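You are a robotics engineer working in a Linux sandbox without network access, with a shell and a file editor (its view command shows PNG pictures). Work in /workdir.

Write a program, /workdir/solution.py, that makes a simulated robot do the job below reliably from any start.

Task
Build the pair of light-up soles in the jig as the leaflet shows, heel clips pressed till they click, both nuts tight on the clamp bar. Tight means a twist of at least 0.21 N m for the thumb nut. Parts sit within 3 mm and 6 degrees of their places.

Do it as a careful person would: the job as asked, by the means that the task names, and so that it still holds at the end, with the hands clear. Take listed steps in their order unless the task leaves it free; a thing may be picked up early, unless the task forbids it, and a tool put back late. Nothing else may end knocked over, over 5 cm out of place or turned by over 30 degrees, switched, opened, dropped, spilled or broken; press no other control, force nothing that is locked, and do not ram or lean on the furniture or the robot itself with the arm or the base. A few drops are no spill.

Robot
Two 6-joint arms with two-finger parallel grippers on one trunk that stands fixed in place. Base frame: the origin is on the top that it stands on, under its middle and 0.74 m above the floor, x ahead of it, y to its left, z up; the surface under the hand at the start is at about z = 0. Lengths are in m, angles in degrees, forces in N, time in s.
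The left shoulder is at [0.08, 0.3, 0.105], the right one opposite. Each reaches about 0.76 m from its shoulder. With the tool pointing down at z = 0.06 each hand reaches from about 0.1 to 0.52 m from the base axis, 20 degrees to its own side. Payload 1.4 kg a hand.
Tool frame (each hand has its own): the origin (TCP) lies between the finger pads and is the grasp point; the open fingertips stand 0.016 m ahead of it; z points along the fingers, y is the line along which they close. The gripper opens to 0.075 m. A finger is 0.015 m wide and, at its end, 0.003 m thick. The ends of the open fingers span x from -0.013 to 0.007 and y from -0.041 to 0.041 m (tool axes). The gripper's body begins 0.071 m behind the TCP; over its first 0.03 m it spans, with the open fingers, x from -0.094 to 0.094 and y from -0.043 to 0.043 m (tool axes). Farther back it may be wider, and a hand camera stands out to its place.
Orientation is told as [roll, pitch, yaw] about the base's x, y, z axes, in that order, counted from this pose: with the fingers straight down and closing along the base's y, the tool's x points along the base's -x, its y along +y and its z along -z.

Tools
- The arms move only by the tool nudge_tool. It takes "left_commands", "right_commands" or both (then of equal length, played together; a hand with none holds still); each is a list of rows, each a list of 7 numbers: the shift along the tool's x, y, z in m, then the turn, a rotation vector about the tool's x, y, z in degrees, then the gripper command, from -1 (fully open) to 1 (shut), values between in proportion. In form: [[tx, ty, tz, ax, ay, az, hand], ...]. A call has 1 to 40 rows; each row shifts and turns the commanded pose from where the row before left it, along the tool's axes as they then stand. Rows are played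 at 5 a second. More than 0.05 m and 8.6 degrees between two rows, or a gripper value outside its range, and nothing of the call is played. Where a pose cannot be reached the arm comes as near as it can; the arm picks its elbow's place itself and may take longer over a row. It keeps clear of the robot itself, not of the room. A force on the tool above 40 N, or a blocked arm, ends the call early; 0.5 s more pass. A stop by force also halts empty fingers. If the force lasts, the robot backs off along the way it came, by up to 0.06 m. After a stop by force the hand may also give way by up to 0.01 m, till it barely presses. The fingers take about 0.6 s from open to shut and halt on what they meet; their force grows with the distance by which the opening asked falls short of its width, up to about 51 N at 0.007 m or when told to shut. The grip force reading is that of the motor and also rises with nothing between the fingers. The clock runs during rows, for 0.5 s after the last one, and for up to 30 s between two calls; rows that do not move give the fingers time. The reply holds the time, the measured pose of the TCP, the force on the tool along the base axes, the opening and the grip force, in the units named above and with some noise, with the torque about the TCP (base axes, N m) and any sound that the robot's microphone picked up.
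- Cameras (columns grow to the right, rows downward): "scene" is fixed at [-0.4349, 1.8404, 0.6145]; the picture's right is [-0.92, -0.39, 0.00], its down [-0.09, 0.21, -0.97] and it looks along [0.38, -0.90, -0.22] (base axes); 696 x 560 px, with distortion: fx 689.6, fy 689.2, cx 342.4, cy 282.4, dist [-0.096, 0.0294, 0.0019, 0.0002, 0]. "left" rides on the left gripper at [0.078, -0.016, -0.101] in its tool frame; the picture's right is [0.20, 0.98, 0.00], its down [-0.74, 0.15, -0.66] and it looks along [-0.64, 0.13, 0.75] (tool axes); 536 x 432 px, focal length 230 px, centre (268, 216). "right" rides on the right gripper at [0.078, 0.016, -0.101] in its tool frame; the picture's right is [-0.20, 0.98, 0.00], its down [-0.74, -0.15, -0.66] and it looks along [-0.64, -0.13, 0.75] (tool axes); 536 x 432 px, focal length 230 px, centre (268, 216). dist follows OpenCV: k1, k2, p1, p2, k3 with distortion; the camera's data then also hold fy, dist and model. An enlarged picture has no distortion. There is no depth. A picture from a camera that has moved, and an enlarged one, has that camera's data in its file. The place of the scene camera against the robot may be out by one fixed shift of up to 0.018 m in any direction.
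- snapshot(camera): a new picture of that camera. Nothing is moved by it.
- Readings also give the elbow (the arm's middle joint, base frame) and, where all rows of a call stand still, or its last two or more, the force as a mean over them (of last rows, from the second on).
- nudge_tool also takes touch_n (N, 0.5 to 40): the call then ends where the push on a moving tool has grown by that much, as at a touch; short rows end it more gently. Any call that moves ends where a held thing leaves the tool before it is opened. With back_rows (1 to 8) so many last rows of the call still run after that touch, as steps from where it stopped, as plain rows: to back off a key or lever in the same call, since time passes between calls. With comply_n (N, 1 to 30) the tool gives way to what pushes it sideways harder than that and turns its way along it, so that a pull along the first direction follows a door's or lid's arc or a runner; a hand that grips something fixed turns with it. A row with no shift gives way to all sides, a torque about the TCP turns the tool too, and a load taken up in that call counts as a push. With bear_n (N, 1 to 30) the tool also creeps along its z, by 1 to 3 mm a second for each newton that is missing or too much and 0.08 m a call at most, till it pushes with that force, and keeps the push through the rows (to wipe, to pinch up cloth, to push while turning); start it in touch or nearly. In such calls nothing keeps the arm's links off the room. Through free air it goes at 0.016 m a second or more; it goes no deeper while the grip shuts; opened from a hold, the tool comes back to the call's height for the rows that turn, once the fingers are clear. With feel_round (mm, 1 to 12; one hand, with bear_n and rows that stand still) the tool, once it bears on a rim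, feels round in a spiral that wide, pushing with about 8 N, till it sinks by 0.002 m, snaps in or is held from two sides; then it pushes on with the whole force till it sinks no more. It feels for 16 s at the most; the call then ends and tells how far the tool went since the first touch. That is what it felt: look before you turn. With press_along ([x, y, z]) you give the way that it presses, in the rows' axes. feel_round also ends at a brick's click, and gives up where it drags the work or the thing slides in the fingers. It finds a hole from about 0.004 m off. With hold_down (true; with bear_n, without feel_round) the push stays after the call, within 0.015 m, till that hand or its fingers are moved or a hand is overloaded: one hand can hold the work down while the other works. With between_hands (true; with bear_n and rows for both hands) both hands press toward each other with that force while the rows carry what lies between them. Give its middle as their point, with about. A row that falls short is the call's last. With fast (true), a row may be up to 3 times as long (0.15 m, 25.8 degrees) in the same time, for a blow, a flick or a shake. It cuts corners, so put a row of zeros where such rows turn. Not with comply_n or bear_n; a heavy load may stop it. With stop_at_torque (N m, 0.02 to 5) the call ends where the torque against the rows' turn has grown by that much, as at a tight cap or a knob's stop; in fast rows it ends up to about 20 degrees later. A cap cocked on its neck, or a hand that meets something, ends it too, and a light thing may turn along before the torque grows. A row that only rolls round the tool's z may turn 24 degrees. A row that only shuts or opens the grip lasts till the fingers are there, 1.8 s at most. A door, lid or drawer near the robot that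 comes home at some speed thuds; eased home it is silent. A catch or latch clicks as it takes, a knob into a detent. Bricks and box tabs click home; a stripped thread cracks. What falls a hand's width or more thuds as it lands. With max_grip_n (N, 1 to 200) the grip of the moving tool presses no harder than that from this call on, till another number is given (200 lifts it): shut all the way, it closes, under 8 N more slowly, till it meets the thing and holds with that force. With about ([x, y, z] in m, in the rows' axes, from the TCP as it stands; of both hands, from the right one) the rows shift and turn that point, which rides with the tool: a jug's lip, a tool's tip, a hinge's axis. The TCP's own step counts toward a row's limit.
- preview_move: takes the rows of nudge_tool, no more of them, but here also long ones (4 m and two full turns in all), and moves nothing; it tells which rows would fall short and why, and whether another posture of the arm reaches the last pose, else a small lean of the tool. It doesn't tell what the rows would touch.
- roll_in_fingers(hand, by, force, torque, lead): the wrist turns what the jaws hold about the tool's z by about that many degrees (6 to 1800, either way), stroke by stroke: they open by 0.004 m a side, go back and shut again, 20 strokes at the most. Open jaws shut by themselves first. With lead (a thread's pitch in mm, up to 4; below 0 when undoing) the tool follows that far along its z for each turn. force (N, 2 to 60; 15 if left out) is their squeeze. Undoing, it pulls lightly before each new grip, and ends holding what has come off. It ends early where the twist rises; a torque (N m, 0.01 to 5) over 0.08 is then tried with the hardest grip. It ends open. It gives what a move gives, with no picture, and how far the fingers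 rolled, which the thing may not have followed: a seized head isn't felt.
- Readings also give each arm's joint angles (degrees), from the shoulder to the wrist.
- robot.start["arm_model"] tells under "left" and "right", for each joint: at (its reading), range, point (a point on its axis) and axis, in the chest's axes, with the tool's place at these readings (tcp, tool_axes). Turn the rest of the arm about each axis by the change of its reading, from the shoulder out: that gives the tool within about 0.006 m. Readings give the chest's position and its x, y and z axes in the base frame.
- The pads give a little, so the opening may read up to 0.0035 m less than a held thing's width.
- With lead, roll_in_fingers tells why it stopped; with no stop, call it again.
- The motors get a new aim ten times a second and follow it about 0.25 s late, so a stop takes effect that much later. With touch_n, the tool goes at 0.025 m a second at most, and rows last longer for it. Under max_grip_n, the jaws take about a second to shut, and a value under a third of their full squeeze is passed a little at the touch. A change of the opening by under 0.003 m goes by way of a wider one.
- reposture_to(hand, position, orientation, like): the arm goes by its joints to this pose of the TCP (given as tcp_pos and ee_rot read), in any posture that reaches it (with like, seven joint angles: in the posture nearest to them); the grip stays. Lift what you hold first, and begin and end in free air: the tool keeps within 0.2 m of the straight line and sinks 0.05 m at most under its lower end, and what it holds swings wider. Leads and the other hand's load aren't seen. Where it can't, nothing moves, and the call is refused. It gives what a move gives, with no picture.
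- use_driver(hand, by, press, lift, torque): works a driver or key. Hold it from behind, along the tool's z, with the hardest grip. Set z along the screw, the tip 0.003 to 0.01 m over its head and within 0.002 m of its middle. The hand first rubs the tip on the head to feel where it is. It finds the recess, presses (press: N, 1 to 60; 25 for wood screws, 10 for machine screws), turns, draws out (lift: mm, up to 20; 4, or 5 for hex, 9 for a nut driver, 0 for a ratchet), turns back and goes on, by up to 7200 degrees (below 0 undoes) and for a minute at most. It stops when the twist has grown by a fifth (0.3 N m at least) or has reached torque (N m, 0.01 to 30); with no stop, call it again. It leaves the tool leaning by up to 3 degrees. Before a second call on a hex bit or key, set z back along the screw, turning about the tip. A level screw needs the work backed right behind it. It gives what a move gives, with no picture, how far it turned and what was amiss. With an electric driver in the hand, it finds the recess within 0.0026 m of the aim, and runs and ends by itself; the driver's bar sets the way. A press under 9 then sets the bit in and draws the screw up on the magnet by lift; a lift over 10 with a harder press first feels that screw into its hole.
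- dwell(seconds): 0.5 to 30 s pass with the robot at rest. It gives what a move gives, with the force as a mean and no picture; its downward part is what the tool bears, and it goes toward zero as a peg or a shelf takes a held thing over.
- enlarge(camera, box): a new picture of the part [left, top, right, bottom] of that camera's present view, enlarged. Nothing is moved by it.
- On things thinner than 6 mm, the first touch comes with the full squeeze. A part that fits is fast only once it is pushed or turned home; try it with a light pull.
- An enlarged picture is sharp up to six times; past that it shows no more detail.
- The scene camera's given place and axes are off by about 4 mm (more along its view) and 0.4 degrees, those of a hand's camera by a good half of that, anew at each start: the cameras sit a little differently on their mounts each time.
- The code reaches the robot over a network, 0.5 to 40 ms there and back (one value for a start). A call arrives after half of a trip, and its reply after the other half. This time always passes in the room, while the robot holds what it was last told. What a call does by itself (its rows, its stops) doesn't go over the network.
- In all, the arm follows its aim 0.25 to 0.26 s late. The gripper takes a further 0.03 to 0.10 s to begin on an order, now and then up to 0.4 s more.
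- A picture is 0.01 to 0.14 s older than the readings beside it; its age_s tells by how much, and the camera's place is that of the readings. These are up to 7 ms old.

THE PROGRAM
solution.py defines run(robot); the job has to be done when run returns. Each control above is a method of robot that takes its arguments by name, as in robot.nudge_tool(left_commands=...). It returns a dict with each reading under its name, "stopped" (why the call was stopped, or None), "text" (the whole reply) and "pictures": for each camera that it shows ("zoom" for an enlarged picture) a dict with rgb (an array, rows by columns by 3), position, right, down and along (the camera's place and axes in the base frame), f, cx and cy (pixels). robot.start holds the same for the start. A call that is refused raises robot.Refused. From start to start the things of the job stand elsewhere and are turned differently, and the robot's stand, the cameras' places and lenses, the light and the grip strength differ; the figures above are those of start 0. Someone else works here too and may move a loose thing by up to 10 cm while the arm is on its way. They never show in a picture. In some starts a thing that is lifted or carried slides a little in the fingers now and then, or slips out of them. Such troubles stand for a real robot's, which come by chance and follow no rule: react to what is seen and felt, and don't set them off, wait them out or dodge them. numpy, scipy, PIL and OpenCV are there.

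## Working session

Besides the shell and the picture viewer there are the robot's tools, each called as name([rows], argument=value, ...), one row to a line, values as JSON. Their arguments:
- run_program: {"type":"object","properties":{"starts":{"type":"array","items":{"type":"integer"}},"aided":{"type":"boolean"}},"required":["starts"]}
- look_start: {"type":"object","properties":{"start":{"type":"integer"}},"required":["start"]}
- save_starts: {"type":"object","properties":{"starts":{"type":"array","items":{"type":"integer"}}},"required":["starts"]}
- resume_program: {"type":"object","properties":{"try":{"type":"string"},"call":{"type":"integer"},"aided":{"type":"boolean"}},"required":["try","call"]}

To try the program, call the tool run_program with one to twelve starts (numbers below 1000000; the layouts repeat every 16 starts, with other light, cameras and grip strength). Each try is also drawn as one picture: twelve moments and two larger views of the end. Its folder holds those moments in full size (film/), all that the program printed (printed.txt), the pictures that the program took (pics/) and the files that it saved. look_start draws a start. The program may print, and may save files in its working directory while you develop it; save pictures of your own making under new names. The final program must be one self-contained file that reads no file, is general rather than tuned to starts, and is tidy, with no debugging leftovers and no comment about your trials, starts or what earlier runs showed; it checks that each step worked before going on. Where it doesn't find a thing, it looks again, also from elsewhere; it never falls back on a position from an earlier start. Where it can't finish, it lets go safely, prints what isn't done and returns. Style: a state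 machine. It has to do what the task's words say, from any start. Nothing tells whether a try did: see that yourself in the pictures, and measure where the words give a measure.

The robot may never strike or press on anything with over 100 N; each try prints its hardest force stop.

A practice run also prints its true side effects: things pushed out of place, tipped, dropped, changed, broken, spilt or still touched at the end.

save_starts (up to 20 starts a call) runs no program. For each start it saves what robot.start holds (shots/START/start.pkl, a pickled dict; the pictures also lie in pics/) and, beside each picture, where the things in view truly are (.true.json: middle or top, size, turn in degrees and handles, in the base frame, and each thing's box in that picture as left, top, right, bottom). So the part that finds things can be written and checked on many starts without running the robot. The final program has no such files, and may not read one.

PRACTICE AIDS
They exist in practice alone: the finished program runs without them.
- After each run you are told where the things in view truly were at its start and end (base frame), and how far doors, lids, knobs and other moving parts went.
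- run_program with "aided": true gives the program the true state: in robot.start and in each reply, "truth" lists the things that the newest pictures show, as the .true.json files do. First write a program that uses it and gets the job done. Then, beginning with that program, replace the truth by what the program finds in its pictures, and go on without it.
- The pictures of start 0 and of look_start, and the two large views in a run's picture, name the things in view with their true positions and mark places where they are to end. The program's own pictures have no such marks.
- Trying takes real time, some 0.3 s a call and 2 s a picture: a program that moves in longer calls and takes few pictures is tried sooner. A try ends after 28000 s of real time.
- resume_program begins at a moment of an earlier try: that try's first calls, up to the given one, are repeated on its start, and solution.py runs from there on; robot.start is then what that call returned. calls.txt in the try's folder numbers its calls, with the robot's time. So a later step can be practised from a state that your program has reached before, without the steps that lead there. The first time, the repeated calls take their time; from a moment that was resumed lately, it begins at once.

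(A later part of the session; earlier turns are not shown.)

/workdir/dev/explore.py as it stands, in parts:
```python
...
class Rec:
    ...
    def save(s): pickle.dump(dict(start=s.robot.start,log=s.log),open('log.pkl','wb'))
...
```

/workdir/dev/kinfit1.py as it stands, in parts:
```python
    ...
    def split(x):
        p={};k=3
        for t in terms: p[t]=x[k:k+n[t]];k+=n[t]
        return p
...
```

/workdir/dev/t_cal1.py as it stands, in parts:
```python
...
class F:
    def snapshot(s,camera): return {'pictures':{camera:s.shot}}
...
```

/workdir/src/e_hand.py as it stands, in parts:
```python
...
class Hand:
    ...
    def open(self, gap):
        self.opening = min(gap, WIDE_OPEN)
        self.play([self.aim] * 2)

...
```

View /workdir/runs/054_start156/film.png

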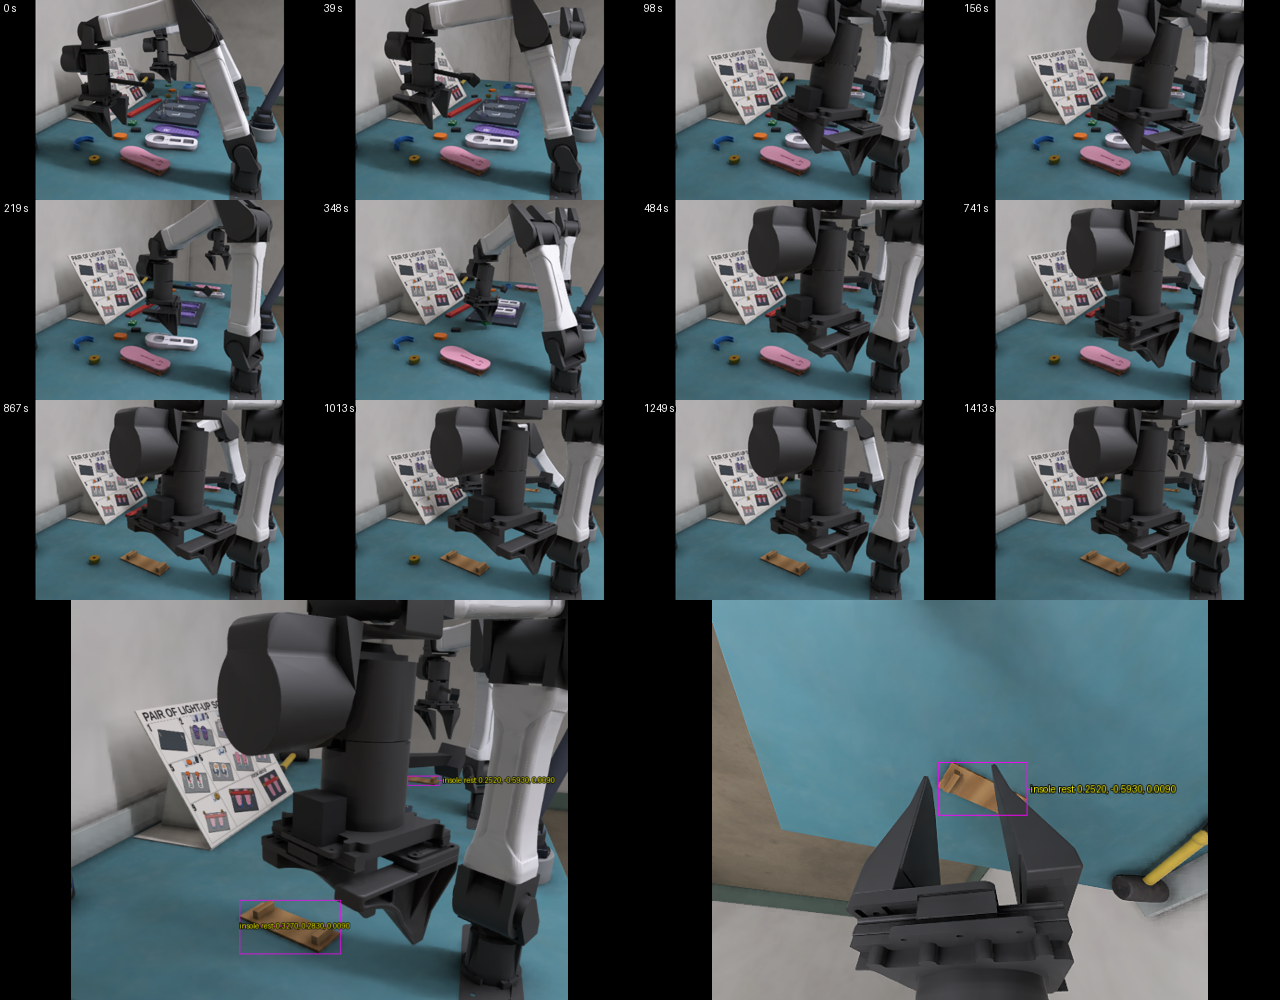

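View /workdir/runs/054_start153/film.png

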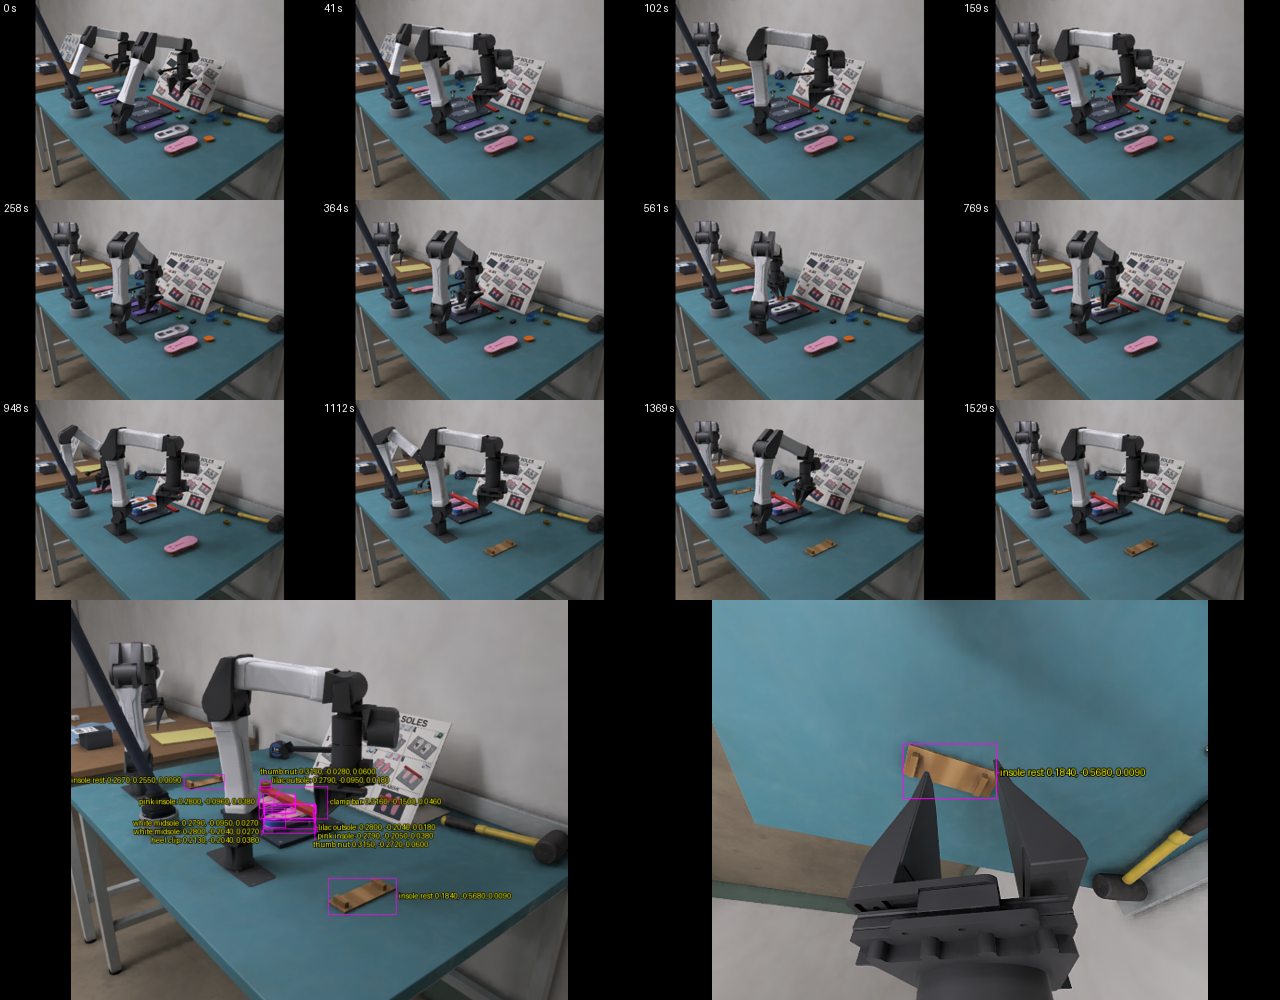

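```bash
cd /workdir; for d in runs/053_start* runs/054_start*; do echo "== $d"; cat $d/printed.txt; done; ls runs/054_start156 runs/054_start156/film; ls runs/054_start156/pics | tail -12; tail -20 runs/054_start156/calls.txt
```

```text
== runs/053_start145
Both soles are built and clamped.
== runs/053_start146
fit: the midsole has slipped from the left hand
Both soles are built and clamped.
== runs/053_start147
Both soles are built and clamped.
== runs/053_start148
Both soles are built and clamped.
== runs/053_start149
Both soles are built and clamped.
== runs/053_start150
fit: the midsole has slipped from the left hand
Both soles are built and clamped.
== runs/054_start151
fit: the midsole does not sit right in the fingers
Both soles are built and clamped.
== runs/054_start152
Both soles are built and clamped.
== runs/054_start153
Both soles are built and clamped.
== runs/054_start154
Both soles are built and clamped.
== runs/054_start155
Both soles are built and clamped.
== runs/054_start156
Both soles are built and clamped.
runs/054_start156:
calls.txt
film
film.png
pics
printed.txt
solution.py

runs/054_start156/film:
00_0s.png
01_39s.png
02_98s.png
03_156s.png
04_219s.png
05_348s.png
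06_484s.png
07_741s.png
08_867s.png
09_1013s.png
10_1249s.png
11_1413s.png
886_right.json
886_right.png
887_zoom.json
887_zoom.png
889_right.json
889_right.png
890_zoom.json
890_zoom.png
986_right.json
986_right.png
987_zoom.json
987_zoom.png
909 1388.6 s nudge_tool
910 1389.7 s nudge_tool
911 1390.8 s nudge_tool
912 1391.9 s nudge_tool
913 1393.0 s nudge_tool
914 1394.1 s nudge_tool
915 1395.2 s nudge_tool
916 1396.3 s nudge_tool
917 1397.4 s nudge_tool
918 1398.5 s nudge_tool
919 1399.6 s nudge_tool
920 1400.7 s nudge_tool
921 1401.8 s nudge_tool
922 1402.9 s nudge_tool
923 1404.0 s nudge_tool
924 1405.1 s nudge_tool
925 1407.2 s nudge_tool
926 1407.3 s snapshot
927 1407.3 s enlarge
928 1412.8 s nudge_tool
```

```bash
cd /workdir; python3 - <<'E'
import glob,os
from PIL import Image, ImageDraw
ds=sorted(glob.glob('runs/053_start*'))+sorted(glob.glob('runs/054_start*'))
W,H=480,380
sheet=Image.new('RGB',(W*4,H*3))
for i,d in enumerate(ds):
    fs=sorted(glob.glob(d+'/pics/*_zoom.png'),key=lambda f:int(os.path.basename(f).split('_')[0]))
    im=Image.open(fs[-1]).convert('RGB'); print(fs[-1],im.size)
    im.thumbnail((W,H)); sheet.paste(im,((i%4)*W,(i//4)*H))
    ImageDraw.Draw(sheet).text(((i%4)*W+4,(i//4)*H+4),d[-3:],fill=(255,255,0))
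sheet.save('/tmp/final12.png')
E
```

```text
runs/053_start145/pics/946_zoom.png (536, 432)
runs/053_start146/pics/926_zoom.png (536, 432)
runs/053_start147/pics/908_zoom.png (536, 432)
runs/053_start148/pics/962_zoom.png (536, 432)
runs/053_start149/pics/958_zoom.png (536, 432)
runs/053_start150/pics/958_zoom.png (536, 432)
runs/054_start151/pics/1000_zoom.png (536, 432)
runs/054_start152/pics/953_zoom.png (536, 432)
runs/054_start153/pics/1128_zoom.png (536, 432)
runs/054_start154/pics/1062_zoom.png (536, 432)
runs/054_start155/pics/877_zoom.png (536, 432)
runs/054_start156/pics/987_zoom.png (536, 432)
```

View /tmp/final12.png

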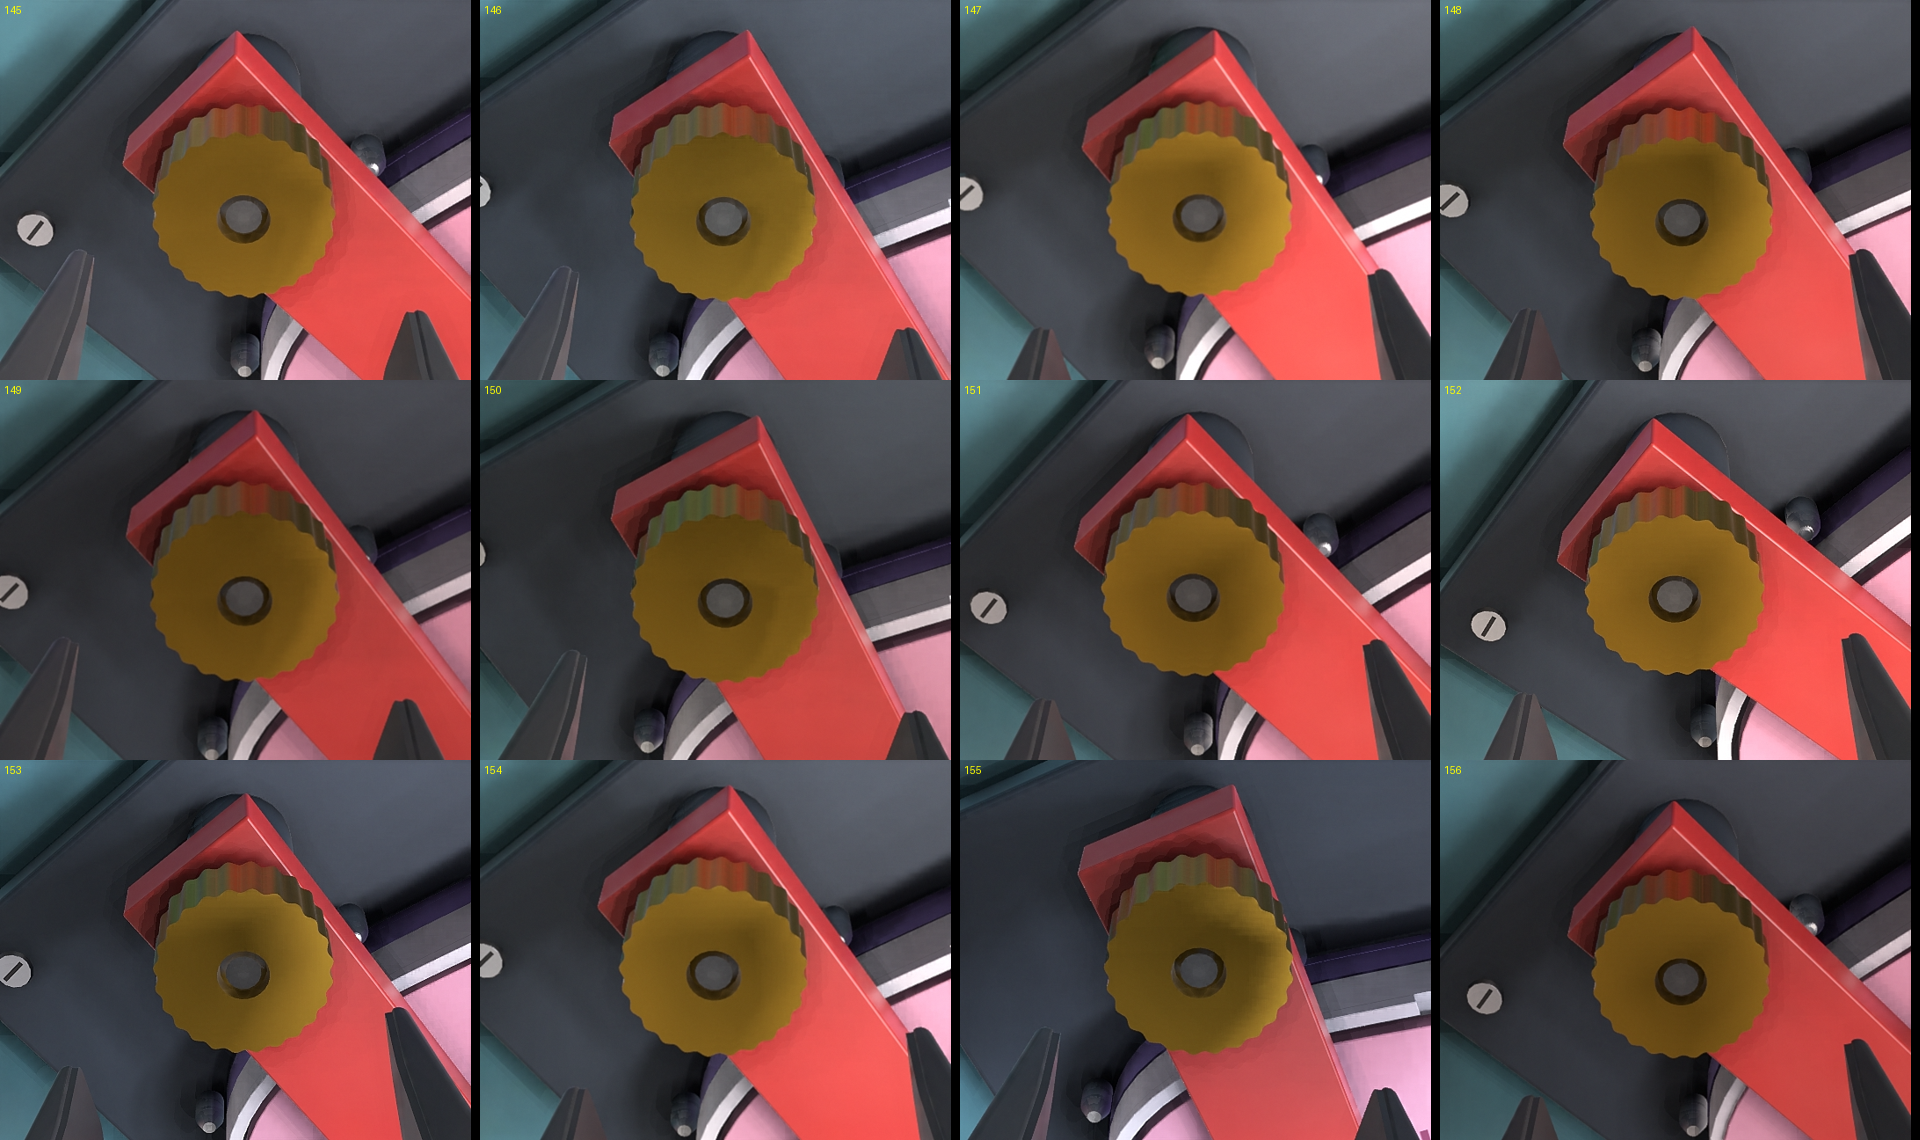

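View /workdir/runs/054_start156/pics/987_zoom.png

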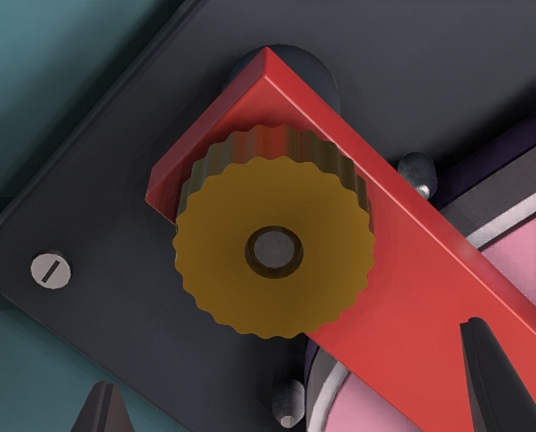

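```bash
cd /workdir; python3 - <<'E'
import glob,os
from PIL import Image, ImageDraw
W,H=536,432
sheet=Image.new('RGB',(W*3,H*4))
for r,d in enumerate(['runs/054_start153','runs/054_start156']):
    fs=sorted(glob.glob(d+'/pics/*_right.png')+glob.glob(d+'/pics/*_left.png'),key=lambda f:int(os.path.basename(f).split('_')[0]))
    print([os.path.basename(f) for f in fs[-16:]])
    for k,f in enumerate([fs[j] for j in (-11,-9,-7,-5,-3,-1)]):
        i=r*6+k
        sheet.paste(Image.open(f).convert('RGB'),((i%3)*W,(i//3)*H))
        ImageDraw.Draw(sheet).text(((i%3)*W+4,(i//3)*H+4),d[-3:]+' '+os.path.basename(f),fill=(255,255,0))
sheet.save('/tmp/wide2.png')
E
grep -n "^def \|^class \|^    def " solution.py | tail -70; tail -90 solution.py
```

```text
['840_right.png', '853_right.png', '856_right.png', '865_right.png', '868_right.png', '884_right.png', '888_left.png', '907_right.png', '917_right.png', '920_right.png', '931_right.png', '1022_right.png', '1026_right.png', '1037_right.png', '1040_right.png', '1127_right.png']
['697_right.png', '700_right.png', '714_right.png', '717_right.png', '726_right.png', '729_right.png', '738_right.png', '749_right.png', '759_right.png', '774_right.png', '856_right.png', '861_left.png', '877_right.png', '886_right.png', '889_right.png', '986_right.png']
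1817:    def spots(self, thing, chart):
1837:    def set_down(self, moves, onward):
1865:    def push_out(self, bar, chart):
1882:    def plan(self, thing, place):
1939:def stations_of(rings):
1943:class Pecks:
1947:    def __init__(self):
1950:    def chance(self, offset):
1953:    def best(self):
1956:    def rule_out(self, offset, share):
1960:class Job:
1963:    def __init__(self, robot):
1970:    def advance(self):
1982:    def step(self):
1985:    def seat_of(self, name, side):
2004:    def place_in_jig(self, name, side):
2011:    def park(self, hand):
2015:    def use(self, hand):
2021:    def go(self, hand, goal):
2033:    def back_off(self, hand, distance):
2038:    def look(self, hand, points):
2043:    def sweep(self, hand, stations):
2055:    def lookouts(self):
2068:    def gauge_load(self, view):
2078:    def gauge(self, view, things, doubt, reach, guess=None):
2094:    def restack(self):
2098:    def is_slot_bare(self, side):
2103:    def gauge_jig(self, view):
2120:    def gauge_part(self, view, thing):
2127:    def note_seat(self, thing, frame):
2131:    def gauge_base(self, view):
2136:    def spot(self, view, thing):
2152:    def survey(self):
2181:    def choose(self):
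2204:    def prepare(self, plan, thing):
2215:    def miss(self, thing):
2219:    def is_phantom(self, thing):
2223:    def is_twin(self, thing):
2232:    def search(self):
2259:    def hover(self, frame):
2266:    def approach(self):
2282:    def push(self):
2296:    def grip(self):
2320:    def ferry(self):
2338:    def place(self):
2341:    def over_seat(self, height):
2345:    def take_aim(self):
2353:    def fit(self):
2364:    def height(self):
2368:    def is_in(self):
2376:    def insert(self):
2401:    def aim_anew(self):
2407:    def snap(self):
2422:    def centre_load(self):
2433:    def let_go(self):
2444:    def take_nut(self, force):
2458:    def screw(self):
2473:    def open_off_nut(self):
2478:    def tighten(self):
2492:    def find_nut(self):
2509:    def check(self):
2529:    def may_tamp(self):
2532:    def tamp(self):
2552:    def lifts_clear(self, hand):
2561:    def recover(self):
2586:    def find_on_place(self, view, thing):
2599:    def inspect(self):
2624:    def give_up(self):
2641:    def finish(self):
2648:def run(robot):
        """Backs off after a setback; a part that is still held goes to a free spot."""
        hand, move = self.busy, self.move
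        if not self.bench:
            return "survey"
        if not move:
            return "choose"
        if move.on_stud:
            hand.open(NUT_GAP)
            self.back_off(hand, 35 * MM)
            return "find_nut"
        thing = move.thing
        thing.failures[hand.name, move.grasp.label] += 1
        if hand.load and move.grasp.fits(hand.gap) and self.lifts_clear(hand):
            self.planner.set_down([move], move.onward)
            return "ferry"
        if hand.load:
            thing.frame = laid_down(hand.frame @ hand.hold)
            self.lost, hand.load = thing, None
        thing.lies_level &= thing.frame[2, 3] == level_of(thing.name, thing.frame)
        self.move = None
        hand.open(move.gap)
        self.back_off(hand, 30 * MM)
        return "choose"

    def find_on_place(self, view, thing):
        """The pose of a part that lies in its place, on the rim or half in; None if it does not."""
        entry, sightings = ENTRY[thing.name][0], []
        pitch, roll = np.minimum(entry / np.ptp(thing.shape.outline, axis=0), 20 * DEG)
        for height, *tilt in ((0, 0, 0), (1, 0, 0), (0.5, roll, 0), (0.5, -roll, 0),
                              (0.5, 0, pitch), (0.5, 0, -pitch)):
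            guess = self.place @ pose(turn([*tilt, 0]), height * entry * MM * UP)
            fit, frame = self.gauge(view, [thing], [3, 3, 2, 4, 4, 4], 4 * MM, guess)
            if is_genuine(view, thing, inverse(view.frame) @ frame):
                sightings.append((fit.in_colour + 0.03 * (height == 0), frame))
        merit, frame = max(sightings, key=lambda sighting: sighting[0], default=(0, None))
        return frame if merit > 0.58 else None

    def inspect(self):
        """Looks how a part has come to lie over its place; takes it up again if it is not in."""
        hand, thing = self.main, self.move.thing
        self.inspected, hand.hold = True, inverse(self.move.grasp.frame)
        self.hover(self.over_seat(0))
        view = self.look(hand, thing.corners(self.place))
        self.gauge_base(view)
        frame = self.find_on_place(view, thing)
        if frame is None:
            return "choose"
        thing.frame, thing.lies_level, self.lost = frame, False, None
        is_over = thing.distance(self.place[:3, 3]) < 3 * MM
        if thing.name in POCKETS:
            is_cocked = tilt_of(frame) > 5 * DEG and thing.shape.colour != "black"
            if is_over and self.may_tamp and not is_cocked:
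                return "tamp"
        elif thing.name in ("heel clip", "thumb nut"):
            if hand.heard_click:
                return "check"
        elif is_over and (thing.corners() - thing.corners(self.place))[:, 2].max() < 3 * MM:
            return "check"
        self.prepare(self.planner.plan, thing)
        self.hover(self.move.grip_frame)
        return "grip"

    def give_up(self):
        """Sets down what is held and says what is left undone."""
        undone = [{1: "left ", -1: "right ", 0: ""}[side] + name
                  for name, side in STEPS if (name, side) not in self.built]
        print("Not done: " + ", ".join(undone))
        hand = self.busy
        if hand and hand.load:
            try:
                if self.recover() == "ferry":
                    self.ferry()
            except self.setbacks:
                hand.press(3)
                hand.release(hand.gap + 9 * MM)
        elif hand and hand.opening < hand.gap - 1 * MM:
            hand.open(hand.gap + 9 * MM)
        return "finish"

    def finish(self):
        if self.busy:
            self.park(self.busy)
        if self.step is None:
            print("Both soles are built and clamped.")


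def run(robot):
    job = Job(robot)
    while job.state:
        job.state = job.advance()
```

View /tmp/wide2.png

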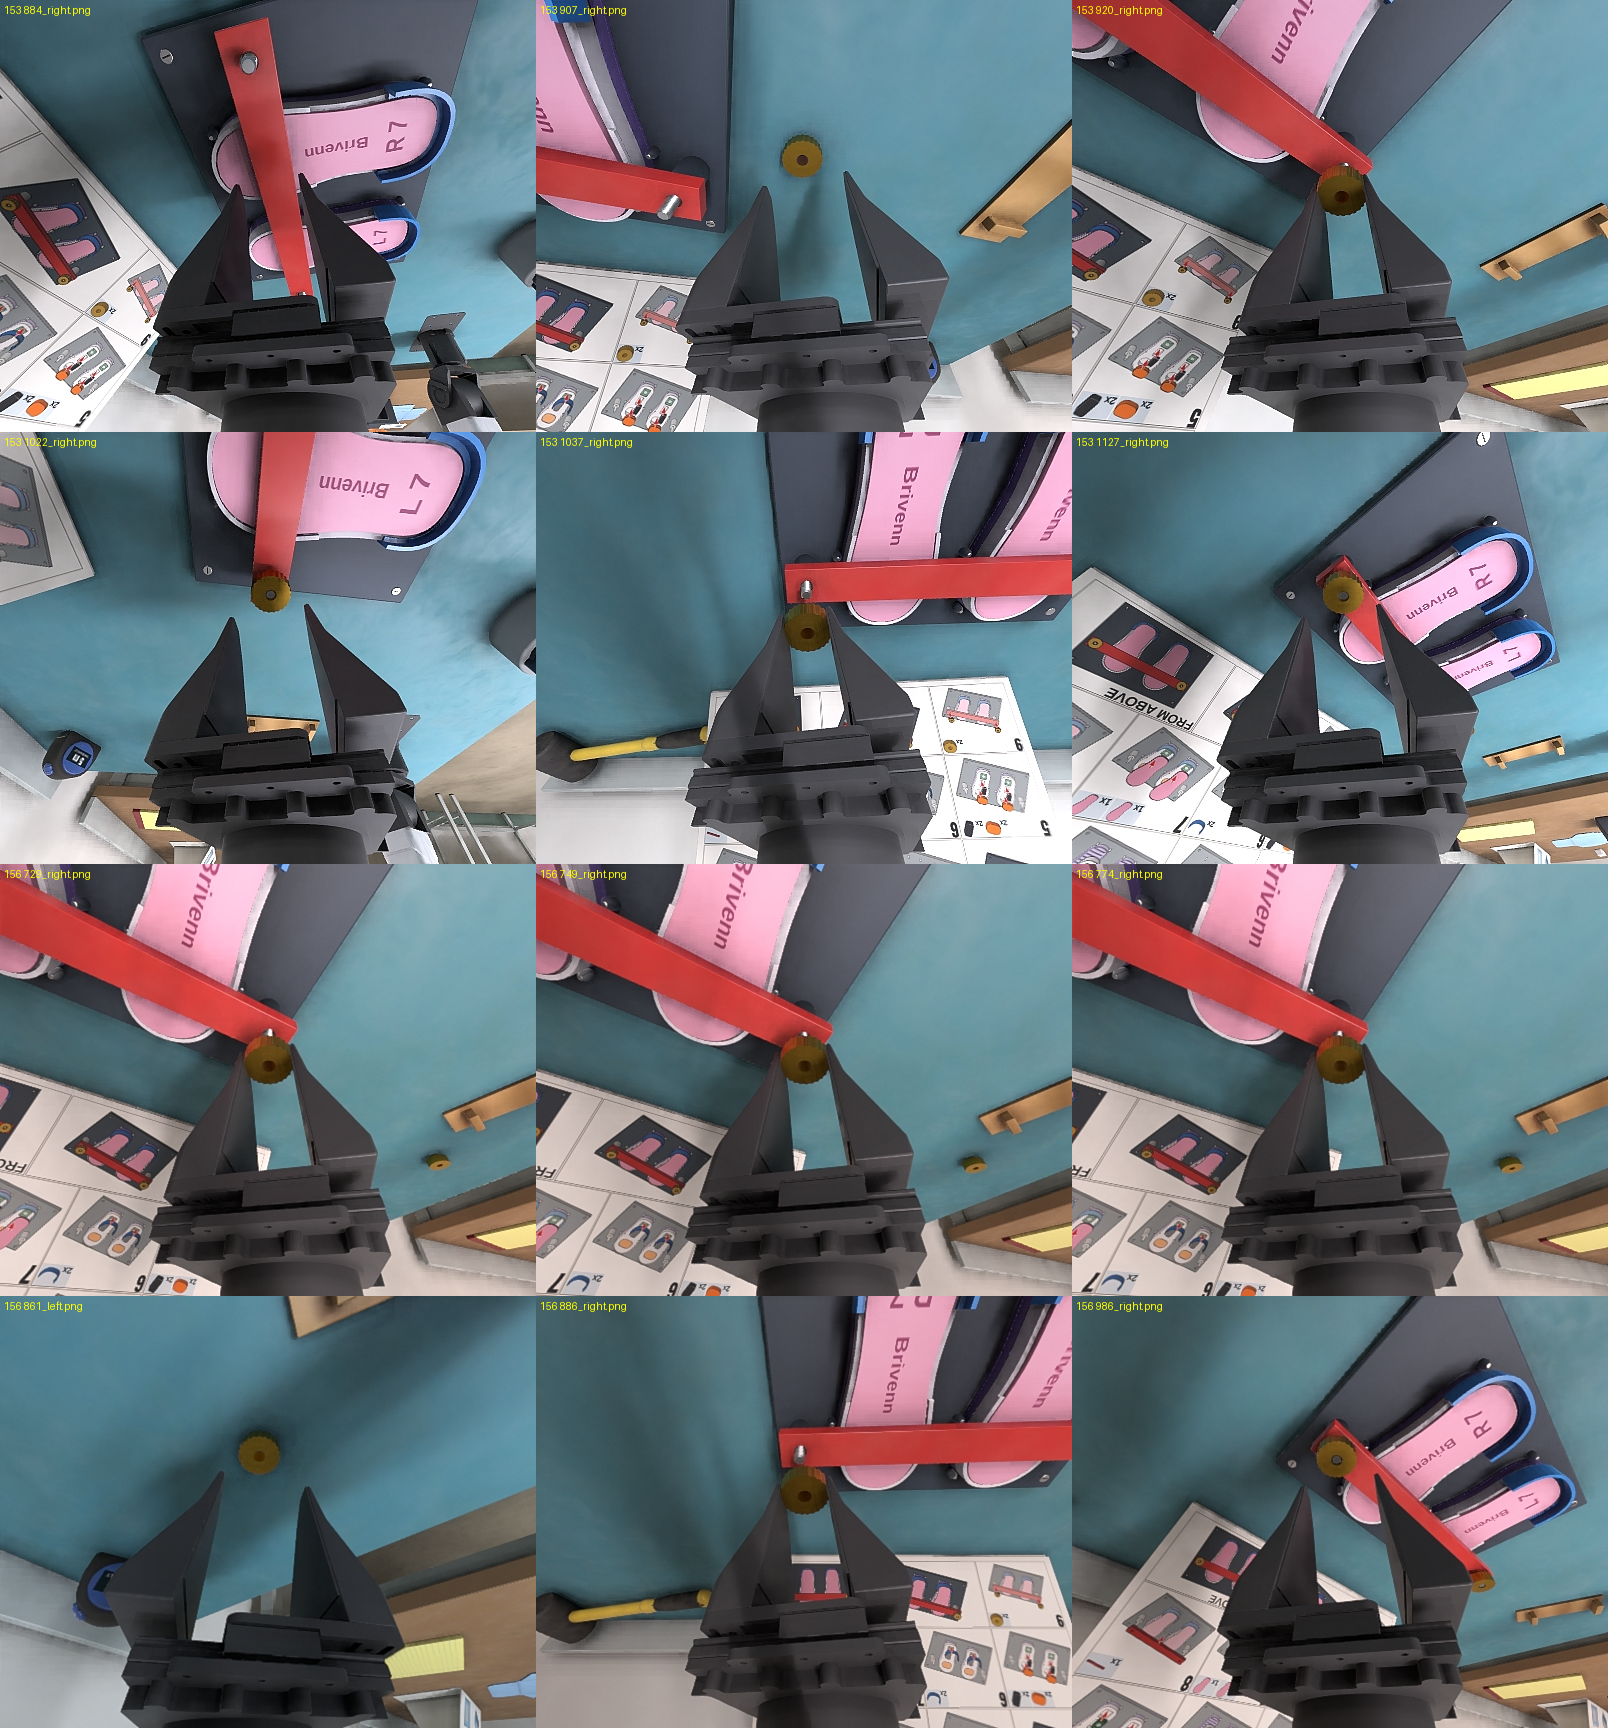

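```bash
cd /workdir; cmp solution.py bak/sol_full_053.py && cat > solution.py <<'E'
def run(robot):
    seen = {}
    for x in (0.24, 0.30):
        robot.reposture_to(hand="right", position=[x, -0.16, 0.17], orientation=[0, 0, 0])
        reply = robot.snapshot(camera="right")
        print(x, reply.get("truth"))
E
tail -2 runs/054_start153/calls.txt
```

```text
1067 1523.0 s enlarge
1068 1528.8 s nudge_tool
```

resume_program(try="054_start156", call=928, aided=true)

```text
start 156: the program ran to its end; ended at 1415 s after 4 calls; force stops 0; side effects: none; picture: runs/055_start156/film.png
truly, at the start (base frame, m): lilac outsole middle [0.305, -0.354, 0.006], turned -86.0 degrees; white midsole middle [0.283, 0.16, 0.012], turned -84.0 degrees; light module middle [0.47, 0.041, 0.006], turned 6.0 degrees; arch shank middle [0.432, 0.095, 0.006], turned -73.0 degrees; gel pad middle [0.461, 0.162, 0.006], turned 5.0 degrees; pink insole middle [0.327, 0.284, 0.02], turned -108.0 degrees; lilac outsole middle [0.29, 0.057, 0.006], turned -92.0 degrees; white midsole middle [0.228, -0.454, 0.012], turned -86.0 degrees; light module middle [0.508, -0.615, 0.006], turned -50.0 degrees; arch shank middle [0.511, -0.344, 0.006], turned -57.0 degrees; gel pad middle [0.451, -0.497, 0.006], turned -129.0 degrees; pink insole middle [0.252, -0.594, 0.02], turned -102.0 degrees; clamp bar middle [0.492, -0.156, 0.006], turned -101.0 degrees; heel clip middle [0.556, 0.248, 0.01], turned 81.0 degrees; thumb nut middle [0.459, 0.325, 0.008], turned -175.0 degrees; heel clip middle [0.381, -0.617, 0.01], turned -89.0 degrees
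truly, at the end (base frame, m): lilac outsole middle [0.33, -0.094, 0.018], turned -91.0 degrees; white midsole middle [0.33, -0.094, 0.027], turned -91.0 degrees; light module middle [0.275, -0.094, 0.029], turned 89.0 degrees; arch shank middle [0.317, -0.095, 0.029], turned -91.0 degrees; gel pad middle [0.37, -0.096, 0.029], turned 90.0 degrees; pink insole middle [0.33, -0.095, 0.038], turned -90.0 degrees; lilac outsole middle [0.33, -0.204, 0.018], turned -90.0 degrees; white midsole middle [0.33, -0.204, 0.027], turned -90.0 degrees; pink insole middle [0.331, -0.205, 0.038], turned -90.0 degrees; clamp bar middle [0.365, -0.149, 0.046], turned -90.0 degrees; heel clip middle [0.263, -0.094, 0.038], turned -91.0 degrees; thumb nut middle [0.365, -0.272, 0.06], turned 128.0 degrees; heel clip middle [0.263, -0.203, 0.038], turned -90.0 degrees; thumb nut middle [0.365, -0.028, 0.06], turned -38.0 degrees; insole rest middle [0.327, 0.283, 0.009], turned -108.0 degrees; leaflet middle [0.655, -0.128, 0.133], turned -92.0 degrees
, 'yaw': 128.0, 'tilt': 0, 'foot_top_z': [0.052, 0.068]}, {'name': 'heel clip', 'centre': [0.263, -0.203, 0.038], 'size': [0.066, 0.041, 0.019], 'yaw': -90.0, 'tilt': 0, 'foot_top_z': [0.028, 0.047]}]
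0.3 [{'name': 'lilac outsole', 'centre': [0.33, -0.094, 0.018], 'size': [0.073, 0.168, 0.011], 'yaw': -91.0, 'tilt': 0, 'foot_top_z': [0.012, 0.023]}, {'name': 'white midsole', 'centre': [0.33, -0.094, 0.027], 'size': [0.073, 0.168, 0.023], 'yaw': -91.0, 'tilt': 0, 'foot_top_z': [0.015, 0.038]}, {'name': 'light module', 'centre': [0.275, -0.094, 0.029], 'size': [0.028, 0.032, 0.012], 'yaw': 89.0, 'tilt': 0, 'foot_top_z': [0.023, 0.035]}, {'name': 'arch shank', 'centre': [0.317, -0.095, 0.029], 'size': [0.018, 0.036, 0.012], 'yaw': -91.0, 'tilt': 0, 'foot_top_z': [0.023, 0.035]}, {'name': 'gel pad', 'centre': [0.37, -0.096, 0.029], 'size': [0.044, 0.034, 0.012], 'yaw': 90.0, 'tilt': 0, 'foot_top_z': [0.023, 0.035]}, {'name': 'pink insole', 'centre': [0.33, -0.095, 0.038], 'size': [0.064, 0.16, 0.004], 'yaw': -90.0, 'tilt': 0, 'foot_top_z': [0.035, 0.04]}, {'name': 'lilac outsole', 'centre': [0.33, -0.204, 0.018], 'size': [0.073, 0.168, 0.011], 'yaw': -90.0, 'tilt': 0, 'foot_top_z': [0.012, 0.023]}, {'name': 'white midsole', 'centre': [0.33, -0.204, 0.027], 'size': [0.073, 0.168, 0.023], 'yaw': -90.0, 'tilt': 0, 'foot_top_z': [0.015, 0.038]}, {'name': 'light module', 'centre': [0.276, -0.203, 0.029], 'size': [0.028, 0.032, 0.012], 'yaw': 90.0, 'tilt': 0, 'foot_top_z': [0.023, 0.035]}, {'name': 'arch shank', 'centre': [0.318, -0.203, 0.029], 'size': [0.018, 0.036, 0.012], 'yaw': 89.0, 'tilt': 0, 'foot_top_z': [0.023, 0.035]}, {'name': 'gel pad', 'centre': [0.37, -0.203, 0.029], 'size': [0.044, 0.034, 0.012], 'yaw': 89.0, 'tilt': 0, 'foot_top_z': [0.023, 0.035]}, {'name': 'pink insole', 'centre': [0.331, -0.205, 0.038], 'size': [0.064, 0.16, 0.004], 'yaw': -90.0, 'tilt': 0, 'foot_top_z': [0.035, 0.04]}, {'name': 'clamp bar', 'centre': [0.365, -0.149, 0.046], 'size': [0.276,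 0.028, 0.012], 'yaw': -90.0, 'tilt': 0, 'foot_top_z': [0.04, 0.052]}, {'name': 'heel clip', 'centre': [0.263, -0.094, 0.038], 'size': [0.066, 0.041, 0.019], 'yaw': -91.0, 'tilt': 0, 'foot_top_z': [0.028, 0.047]}, {'name': 'thumb nut', 'centre': [0.365, -0.272, 0.06], 'size': [0.029, 0.029, 0.016], 'yaw': 128.0, 'tilt': 0, 'foot_top_z': [0.052, 0.068]}, {'name': 'heel clip', 'centre': [0.263, -0.203, 0.038], 'size': [0.066, 0.041, 0.019], 'yaw': -90.0, 'tilt': 0, 'foot_top_z': [0.028, 0.047]}]
```

```bash
cd /workdir; cp solution.py dev/look_only.py; cp bak/sol_full_053.py solution.py; cmp solution.py runs/054_start156/solution.py && echo restored
```

```text
restored
```

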